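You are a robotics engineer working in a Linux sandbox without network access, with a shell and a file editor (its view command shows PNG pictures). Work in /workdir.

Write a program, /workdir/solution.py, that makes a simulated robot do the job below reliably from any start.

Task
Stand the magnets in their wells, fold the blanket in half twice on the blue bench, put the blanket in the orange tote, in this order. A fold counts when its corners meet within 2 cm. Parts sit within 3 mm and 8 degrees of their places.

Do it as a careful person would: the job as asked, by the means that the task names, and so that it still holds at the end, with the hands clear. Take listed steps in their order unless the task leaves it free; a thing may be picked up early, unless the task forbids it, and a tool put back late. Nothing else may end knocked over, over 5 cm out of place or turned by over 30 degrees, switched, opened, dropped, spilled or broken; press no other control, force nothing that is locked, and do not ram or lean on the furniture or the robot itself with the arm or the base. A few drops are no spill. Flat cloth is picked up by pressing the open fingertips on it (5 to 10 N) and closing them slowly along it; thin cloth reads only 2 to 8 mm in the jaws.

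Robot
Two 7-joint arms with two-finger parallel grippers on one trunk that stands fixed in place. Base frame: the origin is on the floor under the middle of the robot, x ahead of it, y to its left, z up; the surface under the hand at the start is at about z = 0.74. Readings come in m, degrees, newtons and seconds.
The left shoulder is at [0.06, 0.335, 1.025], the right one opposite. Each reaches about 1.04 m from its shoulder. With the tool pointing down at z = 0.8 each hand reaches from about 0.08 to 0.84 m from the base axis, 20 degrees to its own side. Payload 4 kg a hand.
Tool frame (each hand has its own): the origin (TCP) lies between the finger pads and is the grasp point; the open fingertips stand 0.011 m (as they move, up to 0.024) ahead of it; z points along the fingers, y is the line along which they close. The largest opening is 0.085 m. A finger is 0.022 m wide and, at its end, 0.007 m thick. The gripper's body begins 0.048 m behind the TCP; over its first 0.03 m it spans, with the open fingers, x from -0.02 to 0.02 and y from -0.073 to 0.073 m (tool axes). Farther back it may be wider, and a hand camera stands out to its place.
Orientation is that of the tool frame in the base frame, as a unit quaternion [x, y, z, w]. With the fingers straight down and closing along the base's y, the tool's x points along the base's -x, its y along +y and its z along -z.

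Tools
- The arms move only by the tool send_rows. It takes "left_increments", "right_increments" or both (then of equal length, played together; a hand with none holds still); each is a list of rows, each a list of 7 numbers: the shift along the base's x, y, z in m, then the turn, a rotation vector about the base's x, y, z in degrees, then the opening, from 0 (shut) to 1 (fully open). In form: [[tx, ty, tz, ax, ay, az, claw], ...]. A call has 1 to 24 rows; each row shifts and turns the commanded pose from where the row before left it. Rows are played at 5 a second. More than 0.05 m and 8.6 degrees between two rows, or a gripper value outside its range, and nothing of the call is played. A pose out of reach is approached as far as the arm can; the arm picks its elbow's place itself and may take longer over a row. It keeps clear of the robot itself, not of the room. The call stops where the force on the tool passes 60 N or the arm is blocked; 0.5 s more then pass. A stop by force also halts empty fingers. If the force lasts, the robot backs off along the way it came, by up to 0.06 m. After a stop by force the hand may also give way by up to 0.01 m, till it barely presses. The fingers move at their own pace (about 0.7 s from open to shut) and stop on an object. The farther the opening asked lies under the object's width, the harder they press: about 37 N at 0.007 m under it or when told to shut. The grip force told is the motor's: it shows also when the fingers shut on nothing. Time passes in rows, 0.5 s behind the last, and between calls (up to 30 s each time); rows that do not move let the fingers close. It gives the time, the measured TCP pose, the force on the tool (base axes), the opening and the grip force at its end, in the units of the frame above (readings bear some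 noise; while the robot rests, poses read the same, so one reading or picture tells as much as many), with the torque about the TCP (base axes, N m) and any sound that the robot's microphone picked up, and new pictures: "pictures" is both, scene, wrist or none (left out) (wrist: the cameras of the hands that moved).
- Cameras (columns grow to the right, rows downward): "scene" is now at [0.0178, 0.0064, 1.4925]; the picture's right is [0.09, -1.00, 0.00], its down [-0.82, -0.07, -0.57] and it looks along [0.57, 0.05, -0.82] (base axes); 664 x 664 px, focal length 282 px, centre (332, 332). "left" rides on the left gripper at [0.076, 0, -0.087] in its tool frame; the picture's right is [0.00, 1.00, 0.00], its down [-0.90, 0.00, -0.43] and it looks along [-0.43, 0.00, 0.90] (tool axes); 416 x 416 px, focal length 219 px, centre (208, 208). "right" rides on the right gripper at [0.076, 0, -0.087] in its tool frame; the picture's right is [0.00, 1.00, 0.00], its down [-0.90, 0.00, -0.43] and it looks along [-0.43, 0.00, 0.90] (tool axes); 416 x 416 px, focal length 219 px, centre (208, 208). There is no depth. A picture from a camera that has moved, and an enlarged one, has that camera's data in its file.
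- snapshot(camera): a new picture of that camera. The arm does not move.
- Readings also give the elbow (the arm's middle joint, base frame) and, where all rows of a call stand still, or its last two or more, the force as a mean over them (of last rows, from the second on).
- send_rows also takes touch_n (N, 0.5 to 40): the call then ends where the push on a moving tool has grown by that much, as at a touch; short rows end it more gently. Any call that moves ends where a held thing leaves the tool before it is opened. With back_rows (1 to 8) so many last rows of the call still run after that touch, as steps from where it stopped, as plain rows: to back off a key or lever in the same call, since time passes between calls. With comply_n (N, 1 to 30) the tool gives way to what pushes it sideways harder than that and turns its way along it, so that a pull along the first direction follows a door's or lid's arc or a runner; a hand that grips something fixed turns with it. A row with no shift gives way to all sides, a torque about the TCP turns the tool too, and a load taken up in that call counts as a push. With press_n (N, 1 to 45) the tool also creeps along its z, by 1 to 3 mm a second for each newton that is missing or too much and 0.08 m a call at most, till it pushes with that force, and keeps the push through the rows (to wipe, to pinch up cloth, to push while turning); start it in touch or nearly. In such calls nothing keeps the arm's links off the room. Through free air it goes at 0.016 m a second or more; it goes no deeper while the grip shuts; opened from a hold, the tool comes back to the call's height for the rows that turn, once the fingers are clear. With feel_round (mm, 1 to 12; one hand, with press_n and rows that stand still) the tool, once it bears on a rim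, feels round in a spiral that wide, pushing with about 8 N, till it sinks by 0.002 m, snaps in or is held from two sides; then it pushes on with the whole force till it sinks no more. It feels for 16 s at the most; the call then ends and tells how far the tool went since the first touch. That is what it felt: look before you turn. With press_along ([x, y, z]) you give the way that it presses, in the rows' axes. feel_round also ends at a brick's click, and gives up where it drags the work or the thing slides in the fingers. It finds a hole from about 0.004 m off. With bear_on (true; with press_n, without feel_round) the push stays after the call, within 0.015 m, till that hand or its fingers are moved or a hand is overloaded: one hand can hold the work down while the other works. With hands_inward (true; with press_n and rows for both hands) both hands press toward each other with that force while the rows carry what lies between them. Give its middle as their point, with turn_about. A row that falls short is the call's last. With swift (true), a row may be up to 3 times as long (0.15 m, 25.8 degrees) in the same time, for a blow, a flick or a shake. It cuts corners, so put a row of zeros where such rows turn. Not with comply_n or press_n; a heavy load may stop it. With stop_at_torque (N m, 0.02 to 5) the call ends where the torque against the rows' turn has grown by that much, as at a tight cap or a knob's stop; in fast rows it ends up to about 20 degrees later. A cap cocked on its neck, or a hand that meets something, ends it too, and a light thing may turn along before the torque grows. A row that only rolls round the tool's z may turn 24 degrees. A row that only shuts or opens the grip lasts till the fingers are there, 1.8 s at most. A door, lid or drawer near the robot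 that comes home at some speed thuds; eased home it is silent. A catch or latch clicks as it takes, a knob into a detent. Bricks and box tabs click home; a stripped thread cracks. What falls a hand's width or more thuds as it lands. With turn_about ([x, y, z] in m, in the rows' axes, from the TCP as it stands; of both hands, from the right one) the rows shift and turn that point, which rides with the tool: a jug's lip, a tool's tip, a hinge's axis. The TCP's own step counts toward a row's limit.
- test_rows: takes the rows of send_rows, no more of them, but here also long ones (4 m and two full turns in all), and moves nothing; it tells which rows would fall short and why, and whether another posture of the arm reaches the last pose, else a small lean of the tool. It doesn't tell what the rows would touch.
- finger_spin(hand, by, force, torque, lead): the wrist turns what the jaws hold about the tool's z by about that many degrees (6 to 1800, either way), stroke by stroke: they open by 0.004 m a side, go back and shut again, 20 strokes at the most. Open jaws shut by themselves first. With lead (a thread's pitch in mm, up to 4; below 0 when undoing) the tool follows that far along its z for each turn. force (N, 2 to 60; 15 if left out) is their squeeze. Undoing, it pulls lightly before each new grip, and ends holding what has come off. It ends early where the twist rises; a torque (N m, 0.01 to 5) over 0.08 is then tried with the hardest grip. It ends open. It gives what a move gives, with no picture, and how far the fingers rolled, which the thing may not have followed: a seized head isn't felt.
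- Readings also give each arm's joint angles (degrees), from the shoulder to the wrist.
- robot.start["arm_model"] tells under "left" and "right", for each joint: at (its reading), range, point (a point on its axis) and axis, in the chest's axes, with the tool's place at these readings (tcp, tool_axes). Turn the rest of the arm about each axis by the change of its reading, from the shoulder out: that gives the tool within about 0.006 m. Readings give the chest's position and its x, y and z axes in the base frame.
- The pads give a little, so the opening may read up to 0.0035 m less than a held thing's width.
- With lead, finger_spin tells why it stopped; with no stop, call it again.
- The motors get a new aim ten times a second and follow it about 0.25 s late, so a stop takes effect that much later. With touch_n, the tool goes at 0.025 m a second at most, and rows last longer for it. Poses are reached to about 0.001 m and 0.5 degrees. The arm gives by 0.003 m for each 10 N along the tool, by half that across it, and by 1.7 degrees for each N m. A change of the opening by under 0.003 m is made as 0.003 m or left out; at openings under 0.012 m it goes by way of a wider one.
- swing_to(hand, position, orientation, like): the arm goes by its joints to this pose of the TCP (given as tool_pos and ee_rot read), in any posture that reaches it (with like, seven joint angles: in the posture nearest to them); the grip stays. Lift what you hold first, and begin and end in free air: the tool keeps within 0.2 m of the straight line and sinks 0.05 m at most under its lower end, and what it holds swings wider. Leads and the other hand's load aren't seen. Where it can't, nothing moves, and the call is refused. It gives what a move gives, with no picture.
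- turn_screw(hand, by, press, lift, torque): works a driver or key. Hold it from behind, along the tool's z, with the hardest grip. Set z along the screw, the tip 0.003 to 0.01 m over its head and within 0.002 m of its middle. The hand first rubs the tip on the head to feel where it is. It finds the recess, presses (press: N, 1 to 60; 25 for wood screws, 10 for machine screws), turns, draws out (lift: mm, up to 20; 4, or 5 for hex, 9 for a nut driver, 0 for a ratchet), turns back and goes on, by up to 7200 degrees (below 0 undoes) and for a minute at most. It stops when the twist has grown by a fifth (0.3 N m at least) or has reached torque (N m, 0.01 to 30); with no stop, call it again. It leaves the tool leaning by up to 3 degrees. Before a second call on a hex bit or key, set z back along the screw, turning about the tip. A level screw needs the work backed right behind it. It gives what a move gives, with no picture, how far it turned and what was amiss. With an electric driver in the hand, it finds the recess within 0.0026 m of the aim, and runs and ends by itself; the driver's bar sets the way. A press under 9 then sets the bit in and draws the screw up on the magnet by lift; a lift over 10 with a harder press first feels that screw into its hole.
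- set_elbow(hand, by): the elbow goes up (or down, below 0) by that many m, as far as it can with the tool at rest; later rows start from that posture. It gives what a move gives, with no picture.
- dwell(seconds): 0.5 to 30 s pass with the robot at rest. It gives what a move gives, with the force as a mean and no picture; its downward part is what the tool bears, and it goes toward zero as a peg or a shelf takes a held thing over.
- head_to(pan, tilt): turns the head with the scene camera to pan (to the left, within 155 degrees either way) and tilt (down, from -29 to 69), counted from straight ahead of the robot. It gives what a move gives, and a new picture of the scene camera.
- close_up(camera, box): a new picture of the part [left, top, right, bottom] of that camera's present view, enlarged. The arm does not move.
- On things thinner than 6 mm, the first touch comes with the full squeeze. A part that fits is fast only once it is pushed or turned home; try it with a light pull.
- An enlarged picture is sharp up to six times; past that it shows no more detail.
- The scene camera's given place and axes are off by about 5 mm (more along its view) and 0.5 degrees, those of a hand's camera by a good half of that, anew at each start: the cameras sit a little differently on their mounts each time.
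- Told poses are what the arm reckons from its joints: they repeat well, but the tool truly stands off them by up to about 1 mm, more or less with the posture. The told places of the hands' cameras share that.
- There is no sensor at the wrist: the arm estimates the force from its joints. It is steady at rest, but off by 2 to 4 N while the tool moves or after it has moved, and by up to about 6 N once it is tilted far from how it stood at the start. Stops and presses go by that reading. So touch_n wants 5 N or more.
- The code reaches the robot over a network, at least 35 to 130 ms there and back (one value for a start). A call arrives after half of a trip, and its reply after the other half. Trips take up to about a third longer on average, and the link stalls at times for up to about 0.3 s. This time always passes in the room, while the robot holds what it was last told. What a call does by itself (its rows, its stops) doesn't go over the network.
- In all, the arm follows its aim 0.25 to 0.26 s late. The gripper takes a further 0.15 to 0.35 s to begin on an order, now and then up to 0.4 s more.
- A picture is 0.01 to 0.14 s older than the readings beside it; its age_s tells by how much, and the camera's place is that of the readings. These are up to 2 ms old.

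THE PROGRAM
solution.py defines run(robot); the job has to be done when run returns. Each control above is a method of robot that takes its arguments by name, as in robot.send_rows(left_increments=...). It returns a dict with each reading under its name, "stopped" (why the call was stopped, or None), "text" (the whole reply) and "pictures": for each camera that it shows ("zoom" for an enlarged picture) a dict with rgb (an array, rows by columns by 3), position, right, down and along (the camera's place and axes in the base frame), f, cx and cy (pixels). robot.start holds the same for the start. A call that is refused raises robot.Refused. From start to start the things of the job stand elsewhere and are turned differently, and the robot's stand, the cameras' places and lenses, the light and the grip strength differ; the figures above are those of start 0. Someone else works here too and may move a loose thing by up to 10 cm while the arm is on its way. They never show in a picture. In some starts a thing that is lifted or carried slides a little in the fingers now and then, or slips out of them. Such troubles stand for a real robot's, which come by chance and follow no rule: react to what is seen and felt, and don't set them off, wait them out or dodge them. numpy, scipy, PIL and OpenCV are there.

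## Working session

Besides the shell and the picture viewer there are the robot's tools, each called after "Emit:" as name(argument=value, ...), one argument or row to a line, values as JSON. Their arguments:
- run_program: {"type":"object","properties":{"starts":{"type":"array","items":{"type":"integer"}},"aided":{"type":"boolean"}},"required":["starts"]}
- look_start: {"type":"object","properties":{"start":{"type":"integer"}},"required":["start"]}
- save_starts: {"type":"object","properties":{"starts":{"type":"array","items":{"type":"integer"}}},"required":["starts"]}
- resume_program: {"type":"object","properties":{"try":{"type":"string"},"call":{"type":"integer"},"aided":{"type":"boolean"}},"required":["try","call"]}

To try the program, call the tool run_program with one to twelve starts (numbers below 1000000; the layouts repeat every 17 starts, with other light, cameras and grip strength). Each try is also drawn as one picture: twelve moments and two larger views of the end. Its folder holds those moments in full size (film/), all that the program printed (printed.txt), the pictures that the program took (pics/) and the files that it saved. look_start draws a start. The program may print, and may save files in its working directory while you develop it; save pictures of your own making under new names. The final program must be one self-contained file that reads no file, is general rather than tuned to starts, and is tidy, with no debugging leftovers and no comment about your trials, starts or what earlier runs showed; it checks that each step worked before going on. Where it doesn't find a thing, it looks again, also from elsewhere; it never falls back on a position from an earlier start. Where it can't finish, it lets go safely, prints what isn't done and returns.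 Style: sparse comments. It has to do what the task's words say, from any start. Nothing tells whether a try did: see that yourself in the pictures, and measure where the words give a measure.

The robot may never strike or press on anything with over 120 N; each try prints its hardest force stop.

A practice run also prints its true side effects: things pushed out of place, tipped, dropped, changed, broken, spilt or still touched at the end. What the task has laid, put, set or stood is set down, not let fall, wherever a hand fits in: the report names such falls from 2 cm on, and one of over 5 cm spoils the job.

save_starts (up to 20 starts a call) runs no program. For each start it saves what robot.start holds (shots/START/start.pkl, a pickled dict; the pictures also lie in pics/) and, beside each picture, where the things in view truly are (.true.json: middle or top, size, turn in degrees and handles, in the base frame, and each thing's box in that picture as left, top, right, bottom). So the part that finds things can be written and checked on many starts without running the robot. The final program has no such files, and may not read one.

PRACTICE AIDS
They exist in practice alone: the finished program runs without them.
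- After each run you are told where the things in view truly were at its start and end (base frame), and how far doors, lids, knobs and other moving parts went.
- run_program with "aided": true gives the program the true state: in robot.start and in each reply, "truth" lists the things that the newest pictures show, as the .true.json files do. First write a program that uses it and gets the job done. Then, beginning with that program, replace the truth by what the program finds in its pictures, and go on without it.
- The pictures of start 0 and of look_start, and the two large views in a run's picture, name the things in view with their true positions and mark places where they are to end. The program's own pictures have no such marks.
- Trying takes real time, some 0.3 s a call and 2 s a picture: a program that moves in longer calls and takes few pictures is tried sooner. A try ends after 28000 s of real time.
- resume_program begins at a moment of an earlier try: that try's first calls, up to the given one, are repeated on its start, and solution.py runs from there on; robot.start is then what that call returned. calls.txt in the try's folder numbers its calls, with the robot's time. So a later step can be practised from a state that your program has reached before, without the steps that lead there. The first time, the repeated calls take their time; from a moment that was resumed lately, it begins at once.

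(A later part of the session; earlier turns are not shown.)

```bash
cd /workdir && cat dev/cloth.py
```

```text
# ---------------------------------------------------------------- the blanket: shapes

SHORT, LONG = 0.355, 0.475
DIAGONAL = math.hypot(SHORT, LONG)
HANG_Z, CATCH_Z, CATCH_TILT = 1.52, 0.985, 95
JAWS, INSET, GATHER, BITE = 0.058, 0.026, 0.025, 0.04


def trail(f, sign, length, taken, clear=0.025, last=0.012):
    """Stations that draw a hanging piece out flat round a frame's origin; `taken` of its length is in the fingers."""
    hang = length - taken
    path = ((-0.07, hang + clear), (0.07, hang - 0.055), (hang - 0.035, last + 0.028), (hang, last))
    return [f.shifted(sign * (a - length / 2), up) for a, up in path]


def haul(edge, hang):
    """Stations that lower a hanging piece before the bench's edge and draw it up over that."""
    return [edge.shifted(a, up) for a, up in ((-0.04, hang + 0.04), (-0.04, 0.04), (0.02, 0.03), (hang + 0.03, 0.015))]


def crease(corners, trust=(1, 1)):
    """The line that best mirrors each side's two corners onto each other, and the width across."""
    left, right = corners.mean(1)
    f = line(left, right)

    def misfit(x):
        g = Frame(f(x[0]), f.az + x[1])
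        return [t * e for t, (a, b) in zip(trust, corners) for e in ((a + b - 2 * g.origin) @ g.ahead, (a - b) @ g.left)]

    shift, turn = optimize.least_squares(misfit, [0, 0], x_scale=[0.001, 0.2], gtol=1e-14).x
    return Frame(f(shift), f.az + turn), norm(left - right)


def crossing(f, g):
    """Where the crosswise axes of two frames meet."""
    return f(0, g.local(f.origin)[0] / -(f.left @ g.ahead))


class Outline:
    """The blanket as one picture shows it, laid onto the bench top."""
    CELL = 0.0015

    def __init__(self, view, bench, centre, radius=0.45, z=TOP + 0.002):
        cells = grid(at(centre, z), radius, self.CELL)
        warm, green = view.sample((view.r - view.b) / (view.r + view.b), cells), view.sample(view.g / view.r, cells, 1)
        cloth = (warm > 0.06) & (green > 0.68) & (view.sample(view.r, cells) > 35) & (bench.read(bench.space, cells) > -0.03)
        ring = next(iter(rings(ndimage.binary_opening(cloth, np.ones((3, 3))))), None)
        if ring is None or cv2.contourArea(ring) * self.CELL ** 2 < 0.001:
            raise Setback('the blanket is not in view')
        self.view = view
        self.inside = at(cells[filled(ring, cloth)], TOP)
        self.rim = at(cells[ring[:, 1], ring[:, 0]], TOP)
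        backdrop = ndimage.binary_dilation((warm < -0.04) | (green < 0.62), np.ones((3, 3)), 4)
        self.clear = self.rim[backdrop[ring[:, 1], ring[:, 0]]]
        self.centre = self.inside.mean(0)

    def lobe(self, point, radius=0.04):
        """The share of a disc round a rim point that is cloth, and the way into the cloth."""
        near = self.inside[norm(self.inside - point) < radius]
        return len(near) * self.CELL ** 2 / (math.pi * radius ** 2), unit(near.mean(0) - point)

    def corner(self, toward):
        """The corner that stands out most that way, the way into it, and whether it lies flat and square."""
        index = (self.rim @ toward).argmax()
        tip = self.rim[index]
        ring = np.roll(self.rim, -index, 0)
        a, b = line(ring[35], ring[4]), line(ring[-35], ring[-4])
        if abs(a.left @ b.left) < 0.35 and self.view.shows(tip) and norm(crossing(a, b) - tip) < 0.008:
            return crossing(a, b), unit(a.left + b.left), True
        return tip, self.lobe(tip)[1], False

    def edge(self, f, offsets, reach=0.04):
        """The straight edge near a frame's crosswise axis between two offsets, and how far the rim strays from it."""
        ahead, left = f.local(self.clear)
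        near = (abs(ahead) < reach) & (left > min(offsets)) & (left < max(offsets))
        if near.sum() * self.CELL < 0.03:
            raise Setback('an edge of the blanket is not where it should be')
        fit = optimize.least_squares(lambda x: x[0] + x[1] * left[near] - ahead[near], [np.median(ahead[near]), 0],
                                     x_scale=[0.001, 0.01], loss='soft_l1', f_scale=0.001, gtol=1e-14)
        return Frame(f(fit.x[0]), f.az - math.degrees(fit.x[1])), np.percentile(abs(fit.fun), 90)

    def corners(self, az):
        """Where the four edges meet, by side (left, right) and end (ahead, behind), and how ragged the edges are."""
        centre, _, turn = cv2.minAreaRect(self.rim[:, :2].astype(np.float32))
        edges = []
        for quarter in (0, 180, 90, -90):
            f = Frame(np.r_[centre, TOP], az + wrap(4 * (turn - az)) / 4 + quarter)
            ahead, left = f.local(self.rim)
            edges.append(self.edge(f.shifted(ahead.max()), 0.75 * np.array([left.min(), left.max()])))
        frames, strays = zip(*edges)
        return np.array([[crossing(side, end) for end in frames[:2]] for side in frames[2:]]), np.array(strays)


# ---------------------------------------------------------------- the blanket: where to work

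class Layout:
    """Chooses places and hand poses that both arms reach with ease."""

    def __init__(self, bench):
        self.bench = bench
        self.plan_hanging()
        self.plan_flaps()
        self.plan_sheet()

    def frames(self, footprint, count=500):
        """Frames in which the points (ahead, left, margin) lie on free bench."""
        spots = self.bench.spots
        turns = self.bench.front.az + np.arange(-120, 121, 7.5)
        turns = turns[abs(wrap(turns - heading(self.bench.middle) / 2)) < 70]
        every = Frame(np.repeat(spots, len(turns), 0), np.tile(turns, len(spots)))
        lack = np.max([margin - self.bench.room(every(a, s)) for a, s, margin in footprint], 0)
        fitting = np.flatnonzero(lack <= max(np.sort(lack)[10], 0))
        near = norm(every.origin[fitting, :2]) < norm(every.origin[fitting, :2]).min() + 0.2
        return every[np.random.default_rng(0).permutation(fitting[near])[:count]]

    def plan_hanging(self):
        """A place over the free bench where either hand can hold the blanket up for the other."""
        spots = self.bench.spots[self.bench.room(self.bench.spots) > 0.13][::3]
        total = 2 * np.maximum(0.2 - self.bench.room(spots), 0)
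        holds, takes = {}, {}
        turns = self.bench.front.az + np.arange(-67.5, 68, 7.5)
        for h in HANDS:
            holds[h], cost = easiest(h, at(spots, HANG_Z), tilt=70, tilts=(50, 120), swing=60)
            q = pose(at(spots, CATCH_Z)[:, None], turns, CATCH_TILT)
            _, y, z = axes(q)
            effort = np.max([strain(h, moved(q, d)) for d in (0.05 * z, -0.17 * z + 0.06 * y, -0.17 * z - 0.06 * y)], 0)
            effort += (wrap(turns - outward(h, spots)[:, None] + SIDE[h] * 20) / 150) ** 2
            takes[h] = turns[effort.argmin(1)]
            total += cost + effort.min(1)
        best = total.argmin()
        self.axis = spots[best]
        self.hold_pose = {h: holds[h][best] for h in HANDS}
        self.take_heading = {h: takes[h][best] for h in HANDS}

    def plan_flaps(self):
        """Where to lay the blanket when it hangs from its diagonal, and which hand then keeps its corner."""
        f = self.frames([(a, s * w, m) for s in (1, -1)
                         for a, w, m in ((0, 0.27, 0.02), (0, 0.17, 0.04), (0, 0.06, 0.04), (0.24, 0.12, 0.06))])
        cost = sum(easiest(h, f(a, SIDE[h] * 0.27, up), tilts=tilts)[1] for h in HANDS
                   for a, up, tilts in ((0.3, 0.25, (20, 70)), (0, 0.06, (0, 40))))
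        picking = np.array([easiest(OTHER[h], f(0.22, SIDE[h] * 0.08))[1] for h in HANDS])
        best = (cost + 2 * picking.min(0)).argmin()
        self.flaps, self.keeper = f[best], HANDS[picking[:, best].argmin()]

    def plan_sheet(self):
        """Where to draw the blanket out flat, toward the robot."""
        f = self.frames([(a * LONG / 2, s * SHORT / 2, 0.02) for s in (1, 0, -1) for a in (1.2, 0.3, -0.3, -1)], 300)
        cost = self.effort(self.spreading(f, SHORT - 0.06)) + 2 * self.astride(f, SHORT)[1]
        self.sheet = f[(cost + abs(f.az - self.bench.front.az) / 200).argmin()]

    def hazard(self, poses):
        """A cost for hands that come near each other or the things on the bench."""
        low = sum(np.maximum(0.01 - self.bench.headroom(balls(h, poses[h])[..., 1:9, :], RADII[1:9]), 0) for h in HANDS)
        return (np.maximum(0.06 - clearance(poses), 0) / 0.04) ** 2 + (low / 0.01) ** 2

    def pair(self, options):
        """The best of both hands' choices taken together, and its cost."""
        (a, left), (b, right) = (options[h] for h in HANDS)
        cost = left[..., :, None] + right[..., None, :] + self.hazard({'left': a[..., :, None, :], 'right': b[..., None, :, :]})
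        cost = cost.reshape(left.shape[:-1] + (-1,))
        i, j = np.divmod(cost.argmin(-1), right.shape[-1])
        return {'left': pick(a, i), 'right': pick(b, j)}, cost.min(-1)

    def effort(self, track):
        """A quick estimate of a track's cost."""
        return sum(sum(c.min(-1) for _, c in options.values())
                   + np.minimum(self.hazard({h: pick(q, c.argmin(-1)) for h, (q, c) in options.items()}), 1)
                   for options in track)

    def astride(self, f, width):
        """The best poses for pinching the two ends of a crease, and their cost."""
        turns, leans = np.repeat([-90, 90], 7), np.tile(np.arange(-20, 41, 10), 2)
        q = {h: pose(f(0, SIDE[h] * (width / 2 - INSET))[..., None, :], f.az[..., None] + turns, leans) for h in HANDS}
        return self.pair({h: (q[h], strain(h, q[h]) + ((leans - 10) / 80) ** 2) for h in HANDS})

    def spreading(self, f, width):
        """Both hands' choices on the way that lays the blanket down by a short edge."""
        for g in trail(f, -1, LONG, 0.035, last=0.025):
            up = g.origin[..., 2].max() - TOP
            yield {h: choices(h, g(0, SIDE[h] * width / 2), g.az, 40 + 30 * up, (0, 55 + 90 * up), 45) for h in HANDS}

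    def track(self, start, grips, stations):
        """Both hands' choices on the way that lifts a pinched line and takes it through the stations."""
        width = norm(grips['left'][:3] - grips['right'][:3])
        first = stations[0]
        lift = [Frame(at(start.origin + s * (first.origin - start.origin), TOP + r * (first.origin[..., 2] - TOP + 0.02)),
                      start.az + s * wrap(first.az - start.az)) for s, r in ((0.05, 0.5), (0.2, 1), (0.6, 1))]
        for g in lift + stations:
            up = g.origin[..., 2].max() - TOP
            options = {h: choices(h, g(0, SIDE[h] * width / 2), q[3] + g.az - start.az, q[4], (-20, 40 + 100 * up),
                                  roll=45 if up < 0.035 else 60) for h, q in grips.items()}
            yield {h: (q, cost + ((q[..., 4] - grips[h][4]) / 50) ** 2) for h, (q, cost) in options.items()}

    def into_tote(self, place, start, sign, length):
        """Stations that lay the packet across the tote."""
        f = Frame(place.origin, place.az + math.copysign(90, wrap(start.az - place.az)))
        return trail(f.shifted(sign * 0.006, FLOOR), sign, length, BITE, clear=0.05)

    def plan_folds(self, start, place):
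        """Where at the bench's edge the first fold is drawn up; the second crease, and the way the packet is drawn."""
        edge, hang = self.bench.edge(SHORT / 2 + 0.02), LONG / 2 - GATHER
        hauling = self.effort(self.track(start, self.astride(start, SHORT)[0], haul(edge, hang))) + norm(edge.origin - start.origin)
        plans = []
        for turn, sign in itertools.product((90, -90), (1, -1)):
            creases = Frame(edge(0.03 + LONG / 4), edge.az + turn)
            cost = hauling + sum(3 * self.astride(creases.shifted(sign * a), LONG / 2)[1] for a in (0, 0.05))
            f = creases[cost.argmin()]
            packing = self.track(f, self.astride(f, LONG / 2)[0], self.into_tote(place, f, sign, SHORT / 2))
            plans.append((cost.min() + sum(self.pair(options)[1] for options in packing), haul(edge[cost.argmin()], hang), f, sign))
        print('packing', [(round(float(c), 1), float(f.az), s) for c, _, f, s in plans])
        return min(plans, key=lambda plan: plan[0])[1:]


# ---------------------------------------------------------------- the blanket: handling

class Blanket:
    def __init__(self, arms, bench, bed):
        self.arms, self.bench, self.layout = arms, bench, Layout(bench)
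        self.bed = bed
        self.whereabouts = bench.heap

    def place(self):
        """The middle of the tote's large compartment."""
        return self.bench.tote.shifted(self.bed)

    def check_hold(self, *hands):
        if not all(self.arms.holds(h) for h in hands or HANDS):
            raise Setback('the blanket slipped out')

    def pinch(self, poses, opening=JAWS, outer=None):
        """Presses the open fingertips on the cloth and shuts them along it, to end in the given poses.

        Where a way out of the cloth is given, only the finger on that side travels."""
        arms = self.arms
        travel = np.zeros(3) if outer is None else (opening - 0.012) / 2 * outer
        for h in poses:
            arms.claw[h] = opening / STROKE
        low = 0.01 - 0.012 * (opening / STROKE) ** 2
        arms.glide({h: [moved(q, travel + up * UP) for up in (0.05, low)] for h, q in poses.items()})
        widths = np.r_[np.full(3, opening), np.linspace(opening, 0.012, round(opening / 0.007)), 0.012]
        creep = np.diff(np.r_[opening, widths]) / (opening - 0.012)
        rows = np.c_[creep[:, None] * travel, np.zeros((len(widths), 3)), widths / STROKE]
        arms.play({h: rows for h in poses}, press_n=8, press_along=[0, 0, -1])
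        arms.grip(poses, 0)
        for _ in range(3):
            slack = [h for h in poses if arms.now[h + '_grasp_force'] < 15]
            if slack:
                arms.grip(slack, 0.012)
                arms.grip(slack, 0)
        arms.play({h: [[0, 0, 0.012, 0, 0, 0, 0]] * 2 + [[0] * 7] for h in poses})
        print('pinch', [(arms.gap(h), arms.now[h + '_grasp_force']) for h in poses])
        return all(arms.holds(h) for h in poses)

    def carry(self, frame, width, stations, **options):
        """Moves both hands side by side through stations (ahead, up, tilt) of a frame."""
        ways = {h: [easiest(h, frame(a, SIDE[h] * width / 2, up), None, tilt, (0, 45 + min(200 * up, 55)))[0]
                    for a, up, tilt in stations] for h in HANDS}
        self.arms.glide(ways, **options)
        self.check_hold()

    def follow(self, track):
        """Brings the hanging piece to rest at the first of four last stations, and lays it down through the others."""
        track = [self.layout.pair(options)[0] for options in track]
        for part, step, rest in ((track[:-3], 0.04, 3), (track[-3:], 0.028, 0)):
            self.arms.glide({h: [p[h] for p in part] for h in HANDS}, step=step, rest=rest)
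            print('follow', [self.arms.gap(h) for h in HANDS])
            self.check_hold()

    def sweep_off(self, ahead, opening=0.026):
        """Opens the fingers and brushes the gathered cloth down ahead of them."""
        arms = self.arms
        arms.grip(HANDS, opening)
        steps = (0.008 * UP, 0.008 * UP + ahead, 0.08 * UP + ahead)
        arms.glide({h: [moved(arms.pose(h), d) for d in steps] for h in HANDS}, step=0.02)

    def span(self):
        return norm(self.arms.tip('left') - self.arms.tip('right'))

    def stretch(self, most):
        """Draws the hands apart until the cloth is taut; gives the span."""
        arms = self.arms
        between = arms.tip('left') - arms.tip('right')
        more = max(most - norm(between), 0.004) / 2 * unit(between)
        arms.glide({h: [moved(arms.pose(h), SIDE[h] * more)] for h in HANDS}, step=0.01, ease=False, touch_n=7)
        print('stretch', self.span())
        self.check_hold()
        return self.span()

    def put_down(self):
        """Sets whatever is held down on the free bench, and opens the hands."""
        arms = self.arms
        tips = {h: arms.tip(h) for h in HANDS if arms.holds(h)}
        try:
            if tips:
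                middle = np.mean(list(tips.values()), 0)
                self.whereabouts = self.layout.axis
                for spot, up in ((middle, 0.45), (self.whereabouts, 0.45), (self.whereabouts, 0.06)):
                    arms.glide({h: [easiest(h, at(p - middle + spot, TOP + up), tilts=(0, 40 + 130 * up))[0]]
                                for h, p in tips.items()})
        finally:
            arms.grip(HANDS, max(JAWS, *map(arms.gap, HANDS)))
            arms.rise(*HANDS)

    # From the heap to a short edge

    def take_any(self):
        """Pinches the heap at its most pointed end."""
        for attempt in range(4):
            outline = self.inspect(self.whereabouts, 0.33)
            self.whereabouts = outline.centre
            rim = outline.rim[::8]
            lobes = [outline.lobe(p) for p in rim]
            spots = rim + (0.03 + 0.012 * attempt) * np.array([inward for _, inward in lobes])
            hand = nearer(outline.centre)
            q, cost = easiest(hand, spots, swing=30)
            cost += 3 * np.array([share for share, _ in lobes]) - 2 * norm(rim - outline.centre)
            cost += (self.bench.read(self.bench.space, q) < 0.04) + 3 * (abs(self.bench.tote.outside(q)) < 0.05)
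            self.arms.reach({hand: moved(q[cost.argmin()], 0.12 * UP)})
            if self.pinch({hand: q[cost.argmin()]}, JAWS + 0.008 * attempt):
                return hand
        raise Setback('could not pick up the blanket')

    def hoist(self, hand):
        arms = self.arms
        over = easiest(hand, at(arms.tip(hand), max(arms.tip(hand)[2], 1.2)), tilt=55, tilts=(0, 90))[0]
        arms.go(hand, over, self.layout.hold_pose[hand])
        self.whereabouts = self.layout.axis
        self.check_hold(hand)

    def hanging_mask(self, view):
        labels, _ = ndimage.label(view.yellow())
        x = view.pixel(at(self.layout.axis, view.place[2] + 0.1))[0]
        strip = labels[:6, max(int(x) - 110, 0):int(x) + 110]
        counts = np.bincount(strip.ravel(), minlength=2)[1:]
        return ndimage.binary_dilation(np.isin(labels, 1 + np.flatnonzero(counts > 12)))

    def level_with_eye(self, taker):
        """Lowers the blanket until its end is level with the free hand's camera."""
        arms, holder = self.arms, OTHER[taker]
        for _ in range(5):
            view = arms.look(taker)
            rows, columns = np.nonzero(self.hanging_mask(view))
            rise = 0.14
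            if len(rows) > 50:
                rays = view.ray(np.c_[columns, rows])
                rise = (rays[:, 2] / norm(rays[:, :2])).min() * norm((self.layout.axis - view.place)[:2])
            if abs(rise) < 0.012:
                return view
            arms.go(holder, moved(arms.pose(holder), -rise * UP), rest=2)
            self.check_hold(holder)
        raise Setback('the hanging blanket is not in view')

    def lowest_end(self, taker):
        """The lowest end of the hanging blanket, carved out of two views from the side."""
        arms, axis = self.arms, self.layout.axis
        front = pose(at(axis, CATCH_Z), self.layout.take_heading[taker], CATCH_TILT)
        _, y, z = axes(front)
        first, second = (moved(front, -0.17 * z + SIDE[taker] * s * y) for s in (-0.06, 0.06))
        (arms.go if norm(arms.tip(taker) - first[:3]) < 0.2 else arms.swing)(taker, first)
        views = [self.level_with_eye(taker), arms.view_from(taker, second)]
        ticks = np.arange(-0.13, 0.131, 0.004)
        levels = views[0].place[2] + np.arange(-0.03, 0.06, 0.003)
        cells = at(axis, 0) + np.stack(np.meshgrid(ticks, ticks, levels), -1).reshape(-1, 3)
        for view in views:
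            cells = cells[view.sample(self.hanging_mask(view), cells) > 0.5]
        if len(cells) < 30:
            raise Setback('the hanging blanket is not in view')
        low = np.sort(cells[:, 2])[2]
        end = cells[cells[:, 2] < low + 0.005].mean(0)
        for rise in (0.01, 0.02):
            layer = cells[(abs(cells[:, 2] - low - rise) < 0.004) & (norm((cells - end)[:, :2]) < 0.03)]
            end = layer.mean(0) if len(layer) else end
        return at(end, low)

    def catch_lowest(self, taker):
        """Takes the lowest end with the free hand; gives the length that hung."""
        arms = self.arms
        for attempt in range(3):
            end = self.lowest_end(taker)
            print('end', end)
            q = pose(end + (0.022 + 0.008 * attempt) * UP, self.layout.take_heading[taker], CATCH_TILT)
            z = axes(q)[2]
            arms.go(taker, moved(q, -0.08 * z), moved(q, (0.025 + 0.012 * attempt) * z), step=0.03)
            arms.grip([taker], 0)
            if arms.holds(taker):
                return arms.tip(OTHER[taker])[2] - end[2]
            arms.grip([taker], STROKE)
            arms.go(taker, moved(q, -0.12 * z))
        raise Setback('could not catch the hanging end')

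    def level(self, taker, width):
        """Brings the two held ends to the same height, side by side."""
        arms, holder = self.arms, OTHER[taker]
        f = Frame(self.layout.axis, self.bench.front.az + np.arange(-45.0, 46, 15))
        cost = sum(easiest(h, f(0, SIDE[h] * width / 2, 0.5), None, 55, (0, 90))[1] for h in HANDS)
        f = Frame(f.origin, f.az[(cost + ((f.az - self.layout.flaps.az) / 100) ** 2).argmin()])
        near = {h: easiest(h, f(0, SIDE[h] * min(width / 2, 0.14), 0.5), None, 55, (0, 90))[0] for h in HANDS}
        arms.go(holder, near[holder])
        arms.swing(taker, near[taker])
        if not arms.at_ease(holder):
            arms.swing(holder, near[holder])
        self.carry(f, width, [(0, 0.5, 55)])

    def leave_to(self, holder):
        """The other hand lets go and gets out of the way."""
        arms, hand = self.arms, OTHER[holder]
        arms.grip([hand], STROKE)
        q = arms.pose(hand)
        arms.go(hand, moved(q, -0.05 * axes(q)[2]), moved(q, -0.05 * axes(q)[2] + 0.08 * way(q[3] + SIDE[hand] * 90)))

    def hold_diagonal(self, holder):
        """Hand over hand, by the lowest end, until two opposite corners are held."""
        for _ in range(5):
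            taker = OTHER[holder]
            self.hoist(holder)
            length = self.catch_lowest(taker)
            print('length', length)
            likely = length > DIAGONAL - 0.155
            self.level(taker, length - 0.02 if likely else min(length - 0.06, 0.34))
            if likely and self.stretch(DIAGONAL + 0.015) > DIAGONAL - 0.08:
                return
            self.leave_to(taker)
            holder = taker
        raise Setback('found no two opposite corners')

    def take_flap(self):
        """Lays the two free corners on the bench and changes one hand over to the one next to the other hand."""
        arms, f, keeper = self.arms, self.layout.flaps, self.layout.keeper
        picker, centre = OTHER[keeper], f(0.16, SIDE[keeper] * 0.02)
        self.carry(f, self.span() - 0.01, [(0.3, 0.27, 45), (0.27, 0.21, 40), (0.15, 0.15, 30), (0, 0.05, 25)], step=0.035)
        for _ in range(3):
            arms.grip([picker], STROKE)
            arms.rise(picker, z=0.9)
            if not arms.at_ease(picker):
                arms.swing(picker, arms.rest_pose(picker))
            outline = Outline(arms.view_from(picker, eye(picker, centre, 0.25)), self.bench, centre, 0.25)
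            tip, inward, square = outline.corner(way(f.az + SIDE[keeper] * 25))
            print('flap', tip, inward, square, apart(tip, arms.tip(keeper)))
            if not square or apart(tip, arms.tip(keeper)) > SHORT + 0.005:
                break
            if self.pinch({picker: easiest(picker, tip + 0.028 * inward, heading(-inward), 15, swing=15)[0]}, 0.05):
                return True
        return False

    def hold_short_edge(self, holder):
        arms = self.arms
        for _ in range(4):
            self.hold_diagonal(holder)
            holder = self.layout.keeper
            if self.take_flap():
                arms.glide({h: [moved(arms.pose(h), 0.12 * UP)] for h in HANDS})
                self.carry(self.layout.sheet, SHORT - 0.12, [(0, 0.53, 55)])
                if SHORT - 0.1 < self.stretch(SHORT + 0.015) < SHORT - 0.005:
                    return
                holder = OTHER[holder]
                self.leave_to(holder)
            else:
                arms.claw[OTHER[holder]] = 1.0
                arms.go(OTHER[holder], arms.rest_pose(OTHER[holder]))
        raise Setback('could not get hold of a short edge')

    # Folding

    def inspect(self, centre, height, z=TOP + 0.002):
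        """The outline from above, by the hand that gets there more easily."""
        hand = nearer(at(centre, TOP + height))
        view = self.arms.view_at(hand, eye(hand, centre - 0.05 * way(outward(hand, centre)), height))
        return Outline(view, self.bench, centre, z=z)

    def measure(self, f, length, width, z=TOP + 0.002):
        """The corners of the piece, which must lie flat and be of the given size."""
        self.whereabouts = f.origin
        corners, strays = self.inspect(f.origin, 0.1 + 0.45 * max(length, width), z).corners(f.az)
        lengths, widths = norm(corners[:, 0] - corners[:, 1]) - length, norm(corners[0] - corners[1]) - width
        print('size', 1000 * lengths, 1000 * widths, 1000 * strays, corners[..., :2].ravel())
        if max(abs(lengths).max(), abs(widths).max()) > 0.05:
            raise Setback('the blanket does not lie as it should')
        return corners

    def spread(self):
        """From a held short edge to a blanket that lies flat; gives its corners."""
        f = self.layout.sheet
        self.follow(self.layout.spreading(f, self.span() - 0.008))
        self.sweep_off(-0.02 * f.ahead, JAWS)
        corners = self.measure(f, LONG, SHORT)
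        corners[:, 1] = corners[:, 0] + LONG * unit(corners[:, 1] - corners[:, 0])
        return corners

    def hover(self, f, width, height):
        """Takes both hands over the ends of a line; gives the outlines that they see."""
        reply = self.arms.reach({h: moved(q, height * UP) for h, q in self.layout.astride(f, width)[0].items()}, 'wrist')
        return [Outline(self.arms.look(h, reply), self.bench, f.origin, 0.35) for h in HANDS]

    def refine(self, corners, ends):
        """The corners again, each side's as the hand over that side sees the given ends."""
        f, width = crease(corners)
        corners = corners.copy()
        for side, outline in enumerate(self.hover(f, width, 0.6 * norm(corners[0, 0] - corners[0, 1]) - 0.08)):
            inward = np.array([0.02, 0.11]) * (2 * side - 1)
            try:
                shifts = [outline.edge(Frame(corners[side, end], f.az), inward, 0.015)[0].origin - corners[side, end] for end in ends]
            except Setback:
                continue
            print('refine', side, [round(1000 * s @ f.ahead, 1) for s in shifts])
            corners[side] += shifts
        return corners

    def fold(self, f, width, opening, stations, ahead):
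        """Lifts the piece by a crease, so that the halves hang together, and lays it down again.

        The upper half takes the shorter way round the bend, so the crease is set off toward it."""
        f = Frame(f.origin - 0.0045 * ahead, f.az)
        grips = self.layout.astride(f, width)[0]
        if not self.pinch(grips, opening):
            raise Setback('could not pinch the crease')
        self.follow(self.layout.track(f, grips, stations))
        self.sweep_off(0.035 * unit(at(stations[-1].origin - stations[0].origin, 0)))

    def fold_twice(self, corners):
        """Gives the packet's corners, and at which end its hinge lies."""
        f, width = crease(self.refine(corners, [0]))
        stations, second, sign = self.layout.plan_folds(f, self.place())
        self.fold(f, width, 0.062, stations, f.ahead)
        corners = self.measure(second, SHORT, LONG / 2)
        f, width = crease(self.refine(corners, [0, 1]), (1, 0.4) if second.left @ self.bench.ahead < 0 else (0.4, 1))
        packet = f.shifted(sign * 0.04)
        self.fold(f, width, 0.05, trail(packet, sign, SHORT / 2, GATHER), sign * f.ahead)
        return self.measure(packet, SHORT / 2, LONG / 2), sign

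    def put_away(self, corners, sign):
        """Takes the packet by both ends of its hinge and lays it in the tote, the same side up."""
        self.bench.tote = survey_tote(self.arms, self.bench.tote)[0]
        hinge = corners[:, int(sign < 0)]
        start, width = line(*hinge).shifted(-sign * BITE), norm(hinge[0] - hinge[1])
        stations = self.layout.into_tote(self.place(), start, sign, SHORT / 2)
        grips = self.layout.astride(start, width)[0]
        self.arms.reach({h: moved(q, 0.06 * UP) for h, q in grips.items()})
        if not self.pinch(grips, outer=sign * start.ahead):
            raise Setback('could not pinch the packet')
        self.follow(self.layout.track(start, grips, stations))
        self.sweep_off(0.025 * sign * stations[0].ahead)
        return self.measure(Frame(self.place().origin, stations[0].az), SHORT / 2, LONG / 2, TOP + FLOOR + 0.002)
```

```bash
cd /workdir && cat dev/room.py dev/magnets.py && cat dev/t20.py dev/resume.py dev/dbg.py build.sh
```

```text
# ---------------------------------------------------------------- the tote and the bench

RIM, FLOOR = 0.032, 0.004


class Tote(Frame):
    """The tote's middle and long axis, as one view shows them."""

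    def __init__(self, view, az):
        ring = next(iter(rings(view.orange())), None)
        if ring is None:
            raise Setback('the tote is not in view')
        rim = view.ground(ring, TOP + RIM)
        centre, size, turn = cv2.minAreaRect(rim[:, :2].astype(np.float32))
        self.width, self.length = sorted(size)
        if not 0.12 < self.width < self.length < 0.6:
            raise Setback('the tote is not in view')
        turn += 90 * (size[0] < size[1])
        super().__init__(np.r_[centre, TOP], az + wrap(2 * (turn - az)) / 2)
        hull = cv2.contourArea(cv2.convexHull(rim[:, :2].astype(np.float32)))
        self.whole = view.shows(rim, 3).all() and hull > 0.94 * self.width * self.length

    def outside(self, points):
        """How far points lie outside the rim."""
        ahead, left = self.local(points)
        return np.maximum(abs(ahead) - self.length / 2, abs(left) - self.width / 2)

    def divider(self, well):
        """Where along the tote the wall behind the row of wells stands."""
        ahead = self.local(well)[0]
        return 2 * ahead - math.copysign(self.length / 2, ahead)


def sight_tote(arms):
    """The tote as the scene camera shows it."""
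    view = arms.look('scene')
    pan = float(heading(view.axes[2]))
    for turn in (35, -35, 70, -70, 0):
        try:
            return Tote(view, pan)
        except Setback:
            view = arms.look('scene', arms.call('head_to', pan=pan + turn, tilt=50))
    raise Setback('the tote was not found')


def survey_tote(arms, tote):
    """The tote and a view of it from above."""
    hand = nearer(tote(0, 0, 0.33))
    for back, aside in ((0.1, 0), (0.12, 0), (0.15, 0.06), (0.15, -0.06), (0.05, 0)):
        spot = tote.origin - back * way(outward(hand, tote.origin)) + aside * tote.left
        arms.rise(*HANDS, z=TOP + 0.08)
        view = arms.view_at(hand, eye(hand, spot, 0.3))
        try:
            tote = Tote(view, tote.az)
        except Setback:
            arms.reach({})
            tote = sight_tote(arms)
            continue
        print('tote', tote.origin, tote.az, tote.length, tote.width, tote.whole)
        if tote.whole and norm(tote.origin - spot) < back + 0.06:
            return tote, view
    raise Setback('got no clear view of the tote')


class Bench:
    """A map of the blue bench: its near edge, the blanket's place, and the room round that."""
    CELL, RADIUS = 0.005, 0.9

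    def __init__(self, views, centre, tote):
        self.tote = tote
        self.cells = cells = grid(at(centre, TOP), self.RADIUS, self.CELL)
        blue = ndimage.binary_opening(np.any([v.sample(v.pale_blue(), cells) > 0.5 for v in views], 0), iterations=2)
        if not blue.any():
            raise Setback('the bench is not in view')
        ring = rings(ndimage.binary_closing(blue, iterations=4))[0]
        hull = filled(cv2.convexHull(ring), blue)
        yellow = np.any([v.sample(v.yellow(), cells) > 0.5 for v in views], 0) & hull & ~blue
        heap = next(iter(rings(ndimage.binary_opening(yellow, iterations=2))), None)
        if heap is None:
            raise Setback('the blanket is not in view')
        heap = filled(heap, blue)
        self.heap = cells[heap].mean(0)
        free = (blue | ndimage.binary_dilation(heap, iterations=4)) & hull
        free = ~ndimage.binary_opening(~free, iterations=2, border_value=1) | (tote.outside(cells) < 0.03) & hull
        self.space = self.CELL * (ndimage.distance_transform_edt(free) - ndimage.distance_transform_edt(~free) - 2)
        self.clutter = self.CELL * ndimage.distance_transform_edt(~ndimage.binary_opening(hull & ~free, iterations=3))
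        self.front = self.near_edge(ring)
        self.ahead = self.front.ahead
        spots = cells[::3, ::3].reshape(-1, 3)
        self.spots = spots[(self.room(spots) > 0.012) & (norm(spots - self.heap) < 0.55)]
        self.middle = self.spots[self.room(self.spots).argmax()]

    def near_edge(self, ring):
        rim = self.cells[ring[:, 1], ring[:, 0]]
        corners = cv2.approxPolyDP(cv2.convexHull(ring), 3, True)[:, 0]
        corners = self.cells[corners[:, 1], corners[:, 0]]
        sides = [line(a, b) for a, b in zip(corners, np.roll(corners, 1, 0))]
        sides = [Frame(f.origin, f.az + 180 * (f.local(self.heap)[0] < 0)) for f in sides]
        f = max(sides, key=lambda f: (f.origin @ f.ahead > 0) * (abs(f.local(rim)[0]) < 0.015).sum())
        ahead, left = f.local(rim[abs(f.local(rim)[0]) < 0.02])
        slope, offset = np.polyfit(left, ahead, 1)
        return Frame(f(offset + 2 * self.CELL), wrap(f.az - math.degrees(slope)))

    def read(self, field, points):
        index = (points[..., :2] - self.cells[0, 0, :2]) / self.CELL
        values = ndimage.map_coordinates(field, index.reshape(-1, 2).T, order=1, mode='nearest')
        return values.reshape(index.shape[:-1])

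    def room(self, points):
        """How far points lie from anything that is not free bench."""
        return np.minimum(self.read(self.space, points), self.tote.outside(points))

    def headroom(self, centres, radii):
        """How far the lowest of some balls is above what stands on the bench."""
        outside = self.tote.outside(centres)
        floor = np.where(abs(outside) < 0.7 * radii + 0.004, RIM + 0.004, (outside < 0) * 0.008)
        floor = np.where(self.read(self.clutter, centres) < radii, 0.13, floor)
        return (centres[..., 2] - radii - TOP - floor).min(-1)

    def edge(self, margin):
        """Frames along the near edge that have free bench to both sides."""
        along = self.front.local(self.heap)[1] + np.arange(-0.5, 0.5, 0.01)[:, None]
        room = np.min([self.room(self.front(a, along + s * margin)) for a in (0.04, 0.14, 0.24) for s in (-1, 0, 1)], 0)
        along = along[room >= min(room.max(), 0.004)]
        return Frame(self.front(0, along), np.full(len(along), self.front.az))


def line(left, right):
    return Frame((left + right) / 2, heading(left - right) - 90)


def survey_bench(arms, tote):
    """Maps the bench from the head and both hands."""
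    reply = arms.reach({}, pictures='both')
    bench = Bench([arms.look(camera, reply) for camera in ('scene', *HANDS)], arms.focus, tote)
    arms.focus = bench.middle
    return bench


# ---------------------------------------------------------------- the magnets

KNOB, KNOB_LEVEL, WELL, WELL_DEPTH, WELL_LEVEL = 0.011, 0.029, 0.017, 0.01, 0.011
CARRY = 0.047


def knobs(view, level=KNOB_LEVEL):
    return [p for p in view.patches(view.deep_blue(), TOP + level) if 0.65 * KNOB < p.radius < 1.6 * KNOB]


def wells(view):
    red = view.r - (view.g + view.b) / 2
    floors = (view.r > 1.2 * view.g) & (red > 15) & (red > 0.45 * ndimage.maximum_filter(red, 7))
    return [p for p in view.patches(floors, TOP + WELL_LEVEL) if 0.75 * WELL < p.radius < 1.2 * WELL and p.roundness > 0.75]


def apart(a, b):
    return norm((a - b)[..., :2])


def nearest(patches, point):
    best = min(patches, key=lambda p: apart(p.middle, point), default=None)
    if best is None or apart(best.middle, point) > 0.02:
        raise Setback('a magnet or a well is not where it was seen')
    return best


def lying_way(knob):
    """The way from the stem to the knob of a magnet that lies on its side."""
    spread = knob.points - knob.middle
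    along, across = np.linalg.svd(spread, full_matrices=False)[2][:2]
    return along * np.sign((spread @ along) @ (spread @ across) ** 2)


def gripping(point, az, tilt, foot):
    """The pose in which the fingertips hold the knob of a magnet that stands at a point."""
    q = pose(at(point, TOP + foot + KNOB_LEVEL), az, tilt)
    return moved(q, 0.011 * axes(q)[2])


def peering(point, az, tilt):
    """A pose from which the hand's camera looks steeply down on a point, past the fingers."""
    q = pose(at(point, TOP + 0.075), az, np.minimum(tilt, 30))
    x, _, z = axes(q)
    slant = np.radians(np.clip(0, q[..., 4:5] - 20, q[..., 4:5] + 8))
    return moved(q, at(0.111 * z - 0.076 * x, 0) - 0.15 * np.tan(slant) * way(q[..., 3]))


class Magnets:
    def __init__(self, arms, tote):
        self.arms, self.tote = arms, tote
        self.seats = []

    def loose(self, view):
        """The magnets in view that have not been stood in a well."""
        return [p.middle for p in knobs(view) if self.tote.outside(p.middle) < 0.25
                and all(apart(p.middle, self.tote(*seat)) > 0.01 for seat in self.seats)]

    def survey(self):
        """The loose magnets and the empty wells."""
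        self.tote, view = survey_tote(self.arms, self.tote)
        seen = [p.middle for p in knobs(view, FLOOR + KNOB_LEVEL)]
        self.seats = [seat for seat in self.seats if any(apart(p, self.tote(*seat)) < 0.006 for p in seen)]
        print('survey', len(self.seats), np.array(self.loose(view)).ravel(), len(wells(view)))
        return self.loose(view), [p.middle for p in wells(view) if self.tote.outside(p.middle) < -WELL]

    def search(self):
        """Looks for loose magnets all round the tote."""
        for ahead, left in ((0.2, 0), (-0.25, 0), (0, -0.25), (0, 0.3), (0.25, -0.2), (0.25, 0.3)):
            spot = self.tote(ahead, left, 0.3)
            hand = nearer(spot)
            q = eye(hand, spot, 0.3)
            if strain(hand, q) < 1:
                loose = [p for p in self.loose(self.arms.view_at(hand, q)) if self.tote.outside(p) > 0]
                if loose:
                    return loose
        return []

    def foot(self, magnet):
        return FLOOR * (self.tote.outside(magnet) < 0)

    def effort(self, hand, q):
        idle = OTHER[hand]
        return (strain(hand, q) + straightness(hand, q) + (wrap(q[..., 3] - outward(hand, q)) / 250) ** 2
                + 5 * (clearance({hand: q, idle: self.arms.rest_pose(idle)}) < 0.08))

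    def plan(self, magnet, well, others):
        """The hand, its tilt, and its headings at the magnet and at the well."""
        tote, tilts = self.tote, np.arange(-25, 41, 5)
        picks = gripping(magnet, (tote.az + np.arange(0, 360, 15))[:, None], tilts, 0)
        drops = gripping(well, (tote.az + np.arange(0, 360, 90))[:, None], tilts, FLOOR)
        x, y, z = (a[..., None, :] for a in axes(picks))
        edges = np.array(list(itertools.product((-0.011, 0, 0.011), (-0.028, -0.018, 0.018, 0.028), (0, 0.02))))
        fingers = picks[..., None, :3] + edges[:, :1] * x + edges[:, 1:2] * y - edges[:, 2:] * z
        divider = abs(tote.local(fingers)[0] - tote.divider(well)) + np.maximum(tote.outside(fingers), 0)
        room = np.min([abs(tote.outside(fingers)), divider, *(apart(fingers, p) - KNOB for p in others)], 0).min(-1)
        plans = []
        for h in HANDS:
            pick_cost, drop_cost = (self.effort(h, q) + strain(h, peering(p, q[..., 3], tilts))
                                    for q, p in ((picks, magnet), (drops, well)))
            pick_cost += (np.maximum(0.012 - room, 0) / 0.008) ** 2
            drop_cost[1::2] += 0.15
            cost = pick_cost.min(0) + drop_cost.min(0) + (tilts / 45) ** 2
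            i = cost.argmin()
            plans.append((cost[i], h, tilts[i], picks[pick_cost[:, i].argmin(), i, 3], drops[drop_cost[:, i].argmin(), i, 3]))
        print('plan', min(plans))
        return min(plans)[1:]

    def calibrate(self, hand):
        for spot in (self.tote(0.1, 0.25), self.tote(0.05), self.tote(0, 0.2), self.tote(0.3, 0.2)):
            if hand not in self.arms.shift:
                self.arms.view_at(hand, eye(hand, spot, 0.1))

    def carry(self, hand, *points, **options):
        self.arms.go(hand, *points, **options)
        if not self.arms.holds(hand):
            raise Setback('the magnet slipped out')

    def grasp(self, hand, q):
        """Comes down round the knob and grips it."""
        arms = self.arms
        arms.go(hand, moved(q, 0.045 * UP), moved(q, 0.028 * UP))
        arms.go(hand, q, step=0.005, ease=False, touch_n=8)
        if arms.tip(hand)[2] > q[2] + 0.011:
            raise Setback('something is in the way of the fingers')
        arms.grip([hand], 0)
        print('miss', q[:3] - arms.tip(hand), arms.gap(hand))
        if not KNOB < arms.gap(hand) < 2.4 * KNOB:
            raise Setback('missed the magnet')

    def lower(self, hand, q):
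        """Comes down toward a pose until the magnet bears on something; gives the height that is left."""
        self.carry(hand, moved(q, -0.008 * UP), step=0.0025, ease=False, touch_n=7)
        return self.arms.tip(hand)[2] - q[2]

    def bring(self, hand, q, up=0.02):
        """Carries the magnet over the tote's rim, and down to just above a pose."""
        here = self.arms.pose(hand)
        z = max(here[2], q[2] + CARRY - FLOOR)
        self.carry(hand, moved(here, (z - here[2]) * UP), moved(q, (z - q[2]) * UP), step=0.035)
        self.carry(hand, moved(q, up * UP), step=0.005, ease=False, touch_n=8)

    def set_upright(self, hand, view, magnet):
        """Lays a tipped magnet out on the tote's floor, where there is room to turn it onto its base."""
        arms, foot = self.arms, self.foot(magnet)
        knob = nearest(knobs(view, foot + KNOB), magnet)
        axis = lying_way(knob)
        flips, tilts = np.array([0, 180])[:, None, None], np.arange(0, 31, 10)[:, None]
        ways = self.tote.az + np.arange(0, 360, 15)
        spots = self.tote(0, 0, FLOOR) + 0.06 * way(ways)
        start = pose(at(knob.middle + 0.004 * axis, TOP + foot + 0.004), heading(axis) + flips, tilts)
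        start[..., 2] += KNOB * np.sin(np.radians(tilts))
        rest = pose(spots, ways + flips, tilts)
        rest[..., 2] = start[..., 2] - foot + FLOOR
        under, over = pose(spots + 0.006 * UP, ways, -25), pose(spots + 0.03 * UP, ways, 55)
        cost = sum(self.effort(hand, q) for q in (start, rest, under, over)) + (tilts / 30) ** 2
        i, j, k = np.unravel_index(cost.argmin(), cost.shape)
        print('upright', cost.min(), knob.middle, axis, start[i, j, 0], rest[i, j, k])
        arms.claw[hand] = 0.04 / STROKE
        self.grasp(hand, start[i, j, 0])
        self.bring(hand, rest[i, j, k], 0.008)
        self.lower(hand, rest[i, j, k])
        arms.grip([hand], 0.04)
        arms.rise(hand, z=TOP + 0.06)
        knob = nearest(knobs(arms.view_from(hand, peering(spots[k], ways[k], 0), rest=2), FLOOR + KNOB), spots[k])
        axis = lying_way(knob)
        self.grasp(hand, pose(at(knob.middle + 0.002 * axis, under[k, 2]), heading(axis), -25))
        self.bring(hand, over[k], 0.014)
        self.lower(hand, over[k])
        arms.grip([hand], 0.045)

    def insert(self, hand, q):
        """Lowers the held magnet into a well, trying round the aim if it lands on the rim."""
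        self.bring(hand, q, WELL_DEPTH + 0.005)
        for offset in (np.zeros(3), *0.0017 * way(q[3] + np.array([0, 180, 60, 240, 120, 300]))):
            if offset.any():
                self.carry(hand, moved(self.arms.pose(hand), 0.004 * UP), moved(q, offset + (WELL_DEPTH + 0.005) * UP))
            height = self.lower(hand, moved(q, offset))
            print('height', height, q[:3] - self.arms.tip(hand))
            if height < 0.7 * WELL_DEPTH:
                return
        raise Setback('the magnet did not go into its well')

    def move(self, magnet, well, others):
        """Looks closely at the well and at the magnet, and brings the one into the other."""
        arms, foot = self.arms, self.foot(magnet)
        hand, tilt, pick_az, drop_az = self.plan(magnet, well, others)
        self.calibrate(hand)
        arms.reach({hand: moved(peering(well, drop_az, tilt), 0.04 * UP)})
        arms.claw[hand] = (0.031 if foot else 0.036) / STROKE
        grip = None
        try:
            if well is not magnet:
                well = nearest(wells(arms.view_from(hand, peering(well, drop_az, tilt), rest=2)), well).middle
            view = arms.view_from(hand, peering(magnet, pick_az, tilt), rest=2)
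            knob = nearest(knobs(view, foot + KNOB_LEVEL), magnet)
            print('knob', knob.middle, knob.radius, knob.roundness, 'well', well)
            if knob.roundness < 0.84:
                return self.set_upright(hand, view, knob.middle)
            q = gripping(knob.middle, pick_az, tilt, foot)
            self.grasp(hand, q)
            grip = arms.pose(hand)
            ahead = (q - grip)[:3] @ way(pick_az)
            if well is magnet:
                grip = pose(self.tote(0, 0, grip[2] - TOP), pick_az, tilt)
                raise Setback('a magnet covers the last well')
            self.insert(hand, gripping(well - ahead * way(drop_az), drop_az, tilt, FLOOR + grip[2] - q[2]))
            self.seats.append(self.tote.local(well))
        except Setback as setback:
            print('setback', setback)
            if arms.holds(hand):
                grip = pose(self.tote(0, 0, 0.03), *arms.pose(hand)[3:]) if grip is None else grip
                self.bring(hand, grip, 0.012)
                self.lower(hand, moved(grip, -0.015 * UP))
        finally:
            arms.grip([hand], max(0.031, arms.gap(hand)))
            arms.rise(hand, z=TOP + 0.08)

    def stand(self):
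        """Stands the magnets in the wells; tells whether all wells are full."""
        for _ in range(16):
            loose, empty = self.survey()
            empty = empty or [p for p in loose if self.tote.outside(p) < 0]
            if self.seats and not empty:
                return True
            loose = loose or self.search()
            if not loose or not empty:
                break
            magnet = min(loose, key=self.tote.outside)
            others = [p for p in loose if p is not magnet] + [self.tote(*seat) for seat in self.seats]
            self.move(magnet, max(empty, key=lambda p: apart(p, magnet)), others)
        return False

def run(robot):
    robot = Spy(robot)
    try:
        arms, bench = resumed(robot, claw=1.0)
        b = Blanket(arms, bench, 0.0275)
        arms.rise(*HANDS)
        corners = b.measure(Frame(np.array([0.56, 0.08, TOP]), 0.0), LONG, SHORT)
        corners[:, 1] = corners[:, 0] + LONG * unit(corners[:, 1] - corners[:, 0])
        b.put_away(*b.fold_twice(corners))
    except Exception:
        print(_tb.format_exc())
        arms.look('scene')


def resumed(robot, centre=(0.52, -0.265), az=0.0, claw=1.0):
    arms = Arms.__new__(Arms); arms.robot = robot; arms.now = robot.start; arms.claw = {h: claw for h in HANDS}; arms.gain = {}; arms.shift = {}
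    tote = Tote.__new__(Tote); Frame.__init__(tote, np.array([*centre, TOP]), az); tote.length, tote.width = 0.345, 0.228
    bench = Bench.__new__(Bench); bench.tote = tote
    bench.cells = cells = grid(tote(0.1, 0.4), Bench.RADIUS, Bench.CELL)
    u, v = tote.local(cells)
    bench.space = np.minimum.reduce([u + 0.21, 0.42 - u, v + 0.21, 0.71 - v]); bench.clutter = np.maximum(0.71 - v, 0)
    bench.heap = tote(0.05, 0.42); bench.front = Frame(tote(-0.21, 0.3), az); bench.ahead = bench.front.ahead
    spots = cells[::3, ::3].reshape(-1, 3)
    bench.spots = spots[(bench.room(spots) > 0.012) & (norm(spots - bench.heap) < 0.55)]
    bench.middle = bench.spots[bench.room(bench.spots).argmax()]
    arms.focus = bench.middle
    return arms, bench

mm = lambda x: np.round(1000 * np.array(x)).astype(int).tolist()
def state(robot, arms, name, g):
    c = robot.corners(); d = c - c.mean(0)
    print(name, mm(np.c_[d @ g.ahead, d @ g.left, d[:, 2]]), 'worst', mm(max(norm(p - q) for p in c for q in c)), 'mid', mm(c.mean(0)), [arms.gap(h) for h in HANDS], robot.truth['blanket']['top_z'], robot.truth['blanket']['lies_open'])


import time as _time, traceback as _tb, builtins as _bi, json as _json
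np.set_printoptions(precision=4, suppress=True, linewidth=220, legacy='1.25')
_LOG = open('log.txt', 'w', buffering=1)
def print(*a):
    _LOG.write('## ' + ' '.join(map(str, a)) + '\n')
    if a[0] in ('size', 'follow', 'pinch', 'stretch') and _SPY and 'blanket' in _SPY[0].truth:
        c = _SPY[0].corners(); d = [int(1000 * norm(c[i] - c[j])) for i, j in ((0, 1), (1, 2), (2, 3), (3, 0), (0, 2), (1, 3))]
        rel = np.round(1000 * (c - c.mean(0))).astype(int).tolist() if max(d) < 80 else np.round(1000 * (c - [0, 0, TOP])).astype(int).tolist()
        _LOG.write(f'##      TRUE {d} {rel} top {_SPY[0].truth["blanket"]["top_z"]}\n')
_SPY = []

class Spy:
    def __init__(s, robot):
        _SPY.append(s); s.r = robot; s.start = robot.start; s.Refused = robot.Refused; s.n = 0; s.truth = {}; s.note(robot.start); s.t0 = _time.time(); s.last = None
    def note(s, r):
        for t in r.get('truth') or []: s.truth[t['name']] = t
    def corners(s): return np.array(s.truth['blanket']['own_corners'])
    def __getattr__(s, name):
        def f(**k):
            r = getattr(s.r, name)(**k); s.n += 1; s.note(r)
            who = '<'.join(x.name for x in _tb.extract_stack()[::-1] if x.name not in ('f', 'call', 'play', 'glide', 'go', '<module>', 'run', '<listcomp>', '<dictcomp>'))
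            who = '<'.join(who.split('<')[:3])
            line = f'[{s.n}] {name} {who} t={r.get("time")} real={_time.time()-s.t0:.0f} {"+".join(r.get("pictures") or {})}'
            if 'time' in r:
                for h in HANDS:
                    if h + '_increments' in k or k.get('hand') == h:
                        tip = np.array(r[h + '_tool_pos']) + Rotation.from_quat(r[h + '_ee_rot']).apply([0, 0, TIP])
                        line += f' | {h[0]} {tip} F{r[h+"_ft_force"]} gap {r[h+"_finger_gap"]} g{r[h+"_grasp_force"]} q{np.round(r[h+"_joint angles"]).astype(int)}'
            _LOG.write(line + '\n')
            for l in r['text'].split('\n'):
                if not l.startswith(('left_', 'right_', 'time', 'chest', 'head pan', 'left joints', 'right joints', 'taken', 'stops so far')): _LOG.write('     > ' + l[:200] + '\n')
            if 'blanket' in s.truth and s.truth['blanket']['own_corners'] != s.last:
                s.last = s.truth['blanket']['own_corners']
                _LOG.write(f'     c {s.last} open {s.truth["blanket"]["lies_open"]} top {s.truth["blanket"]["top_z"]}\n')
            return r
        return f
#!/bin/sh
cat dev/core.py dev/room.py dev/magnets.py dev/cloth.py dev/dbg.py dev/resume.py ${1:-dev/t1.py} > solution.py && python3 -m py_compile solution.py
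```

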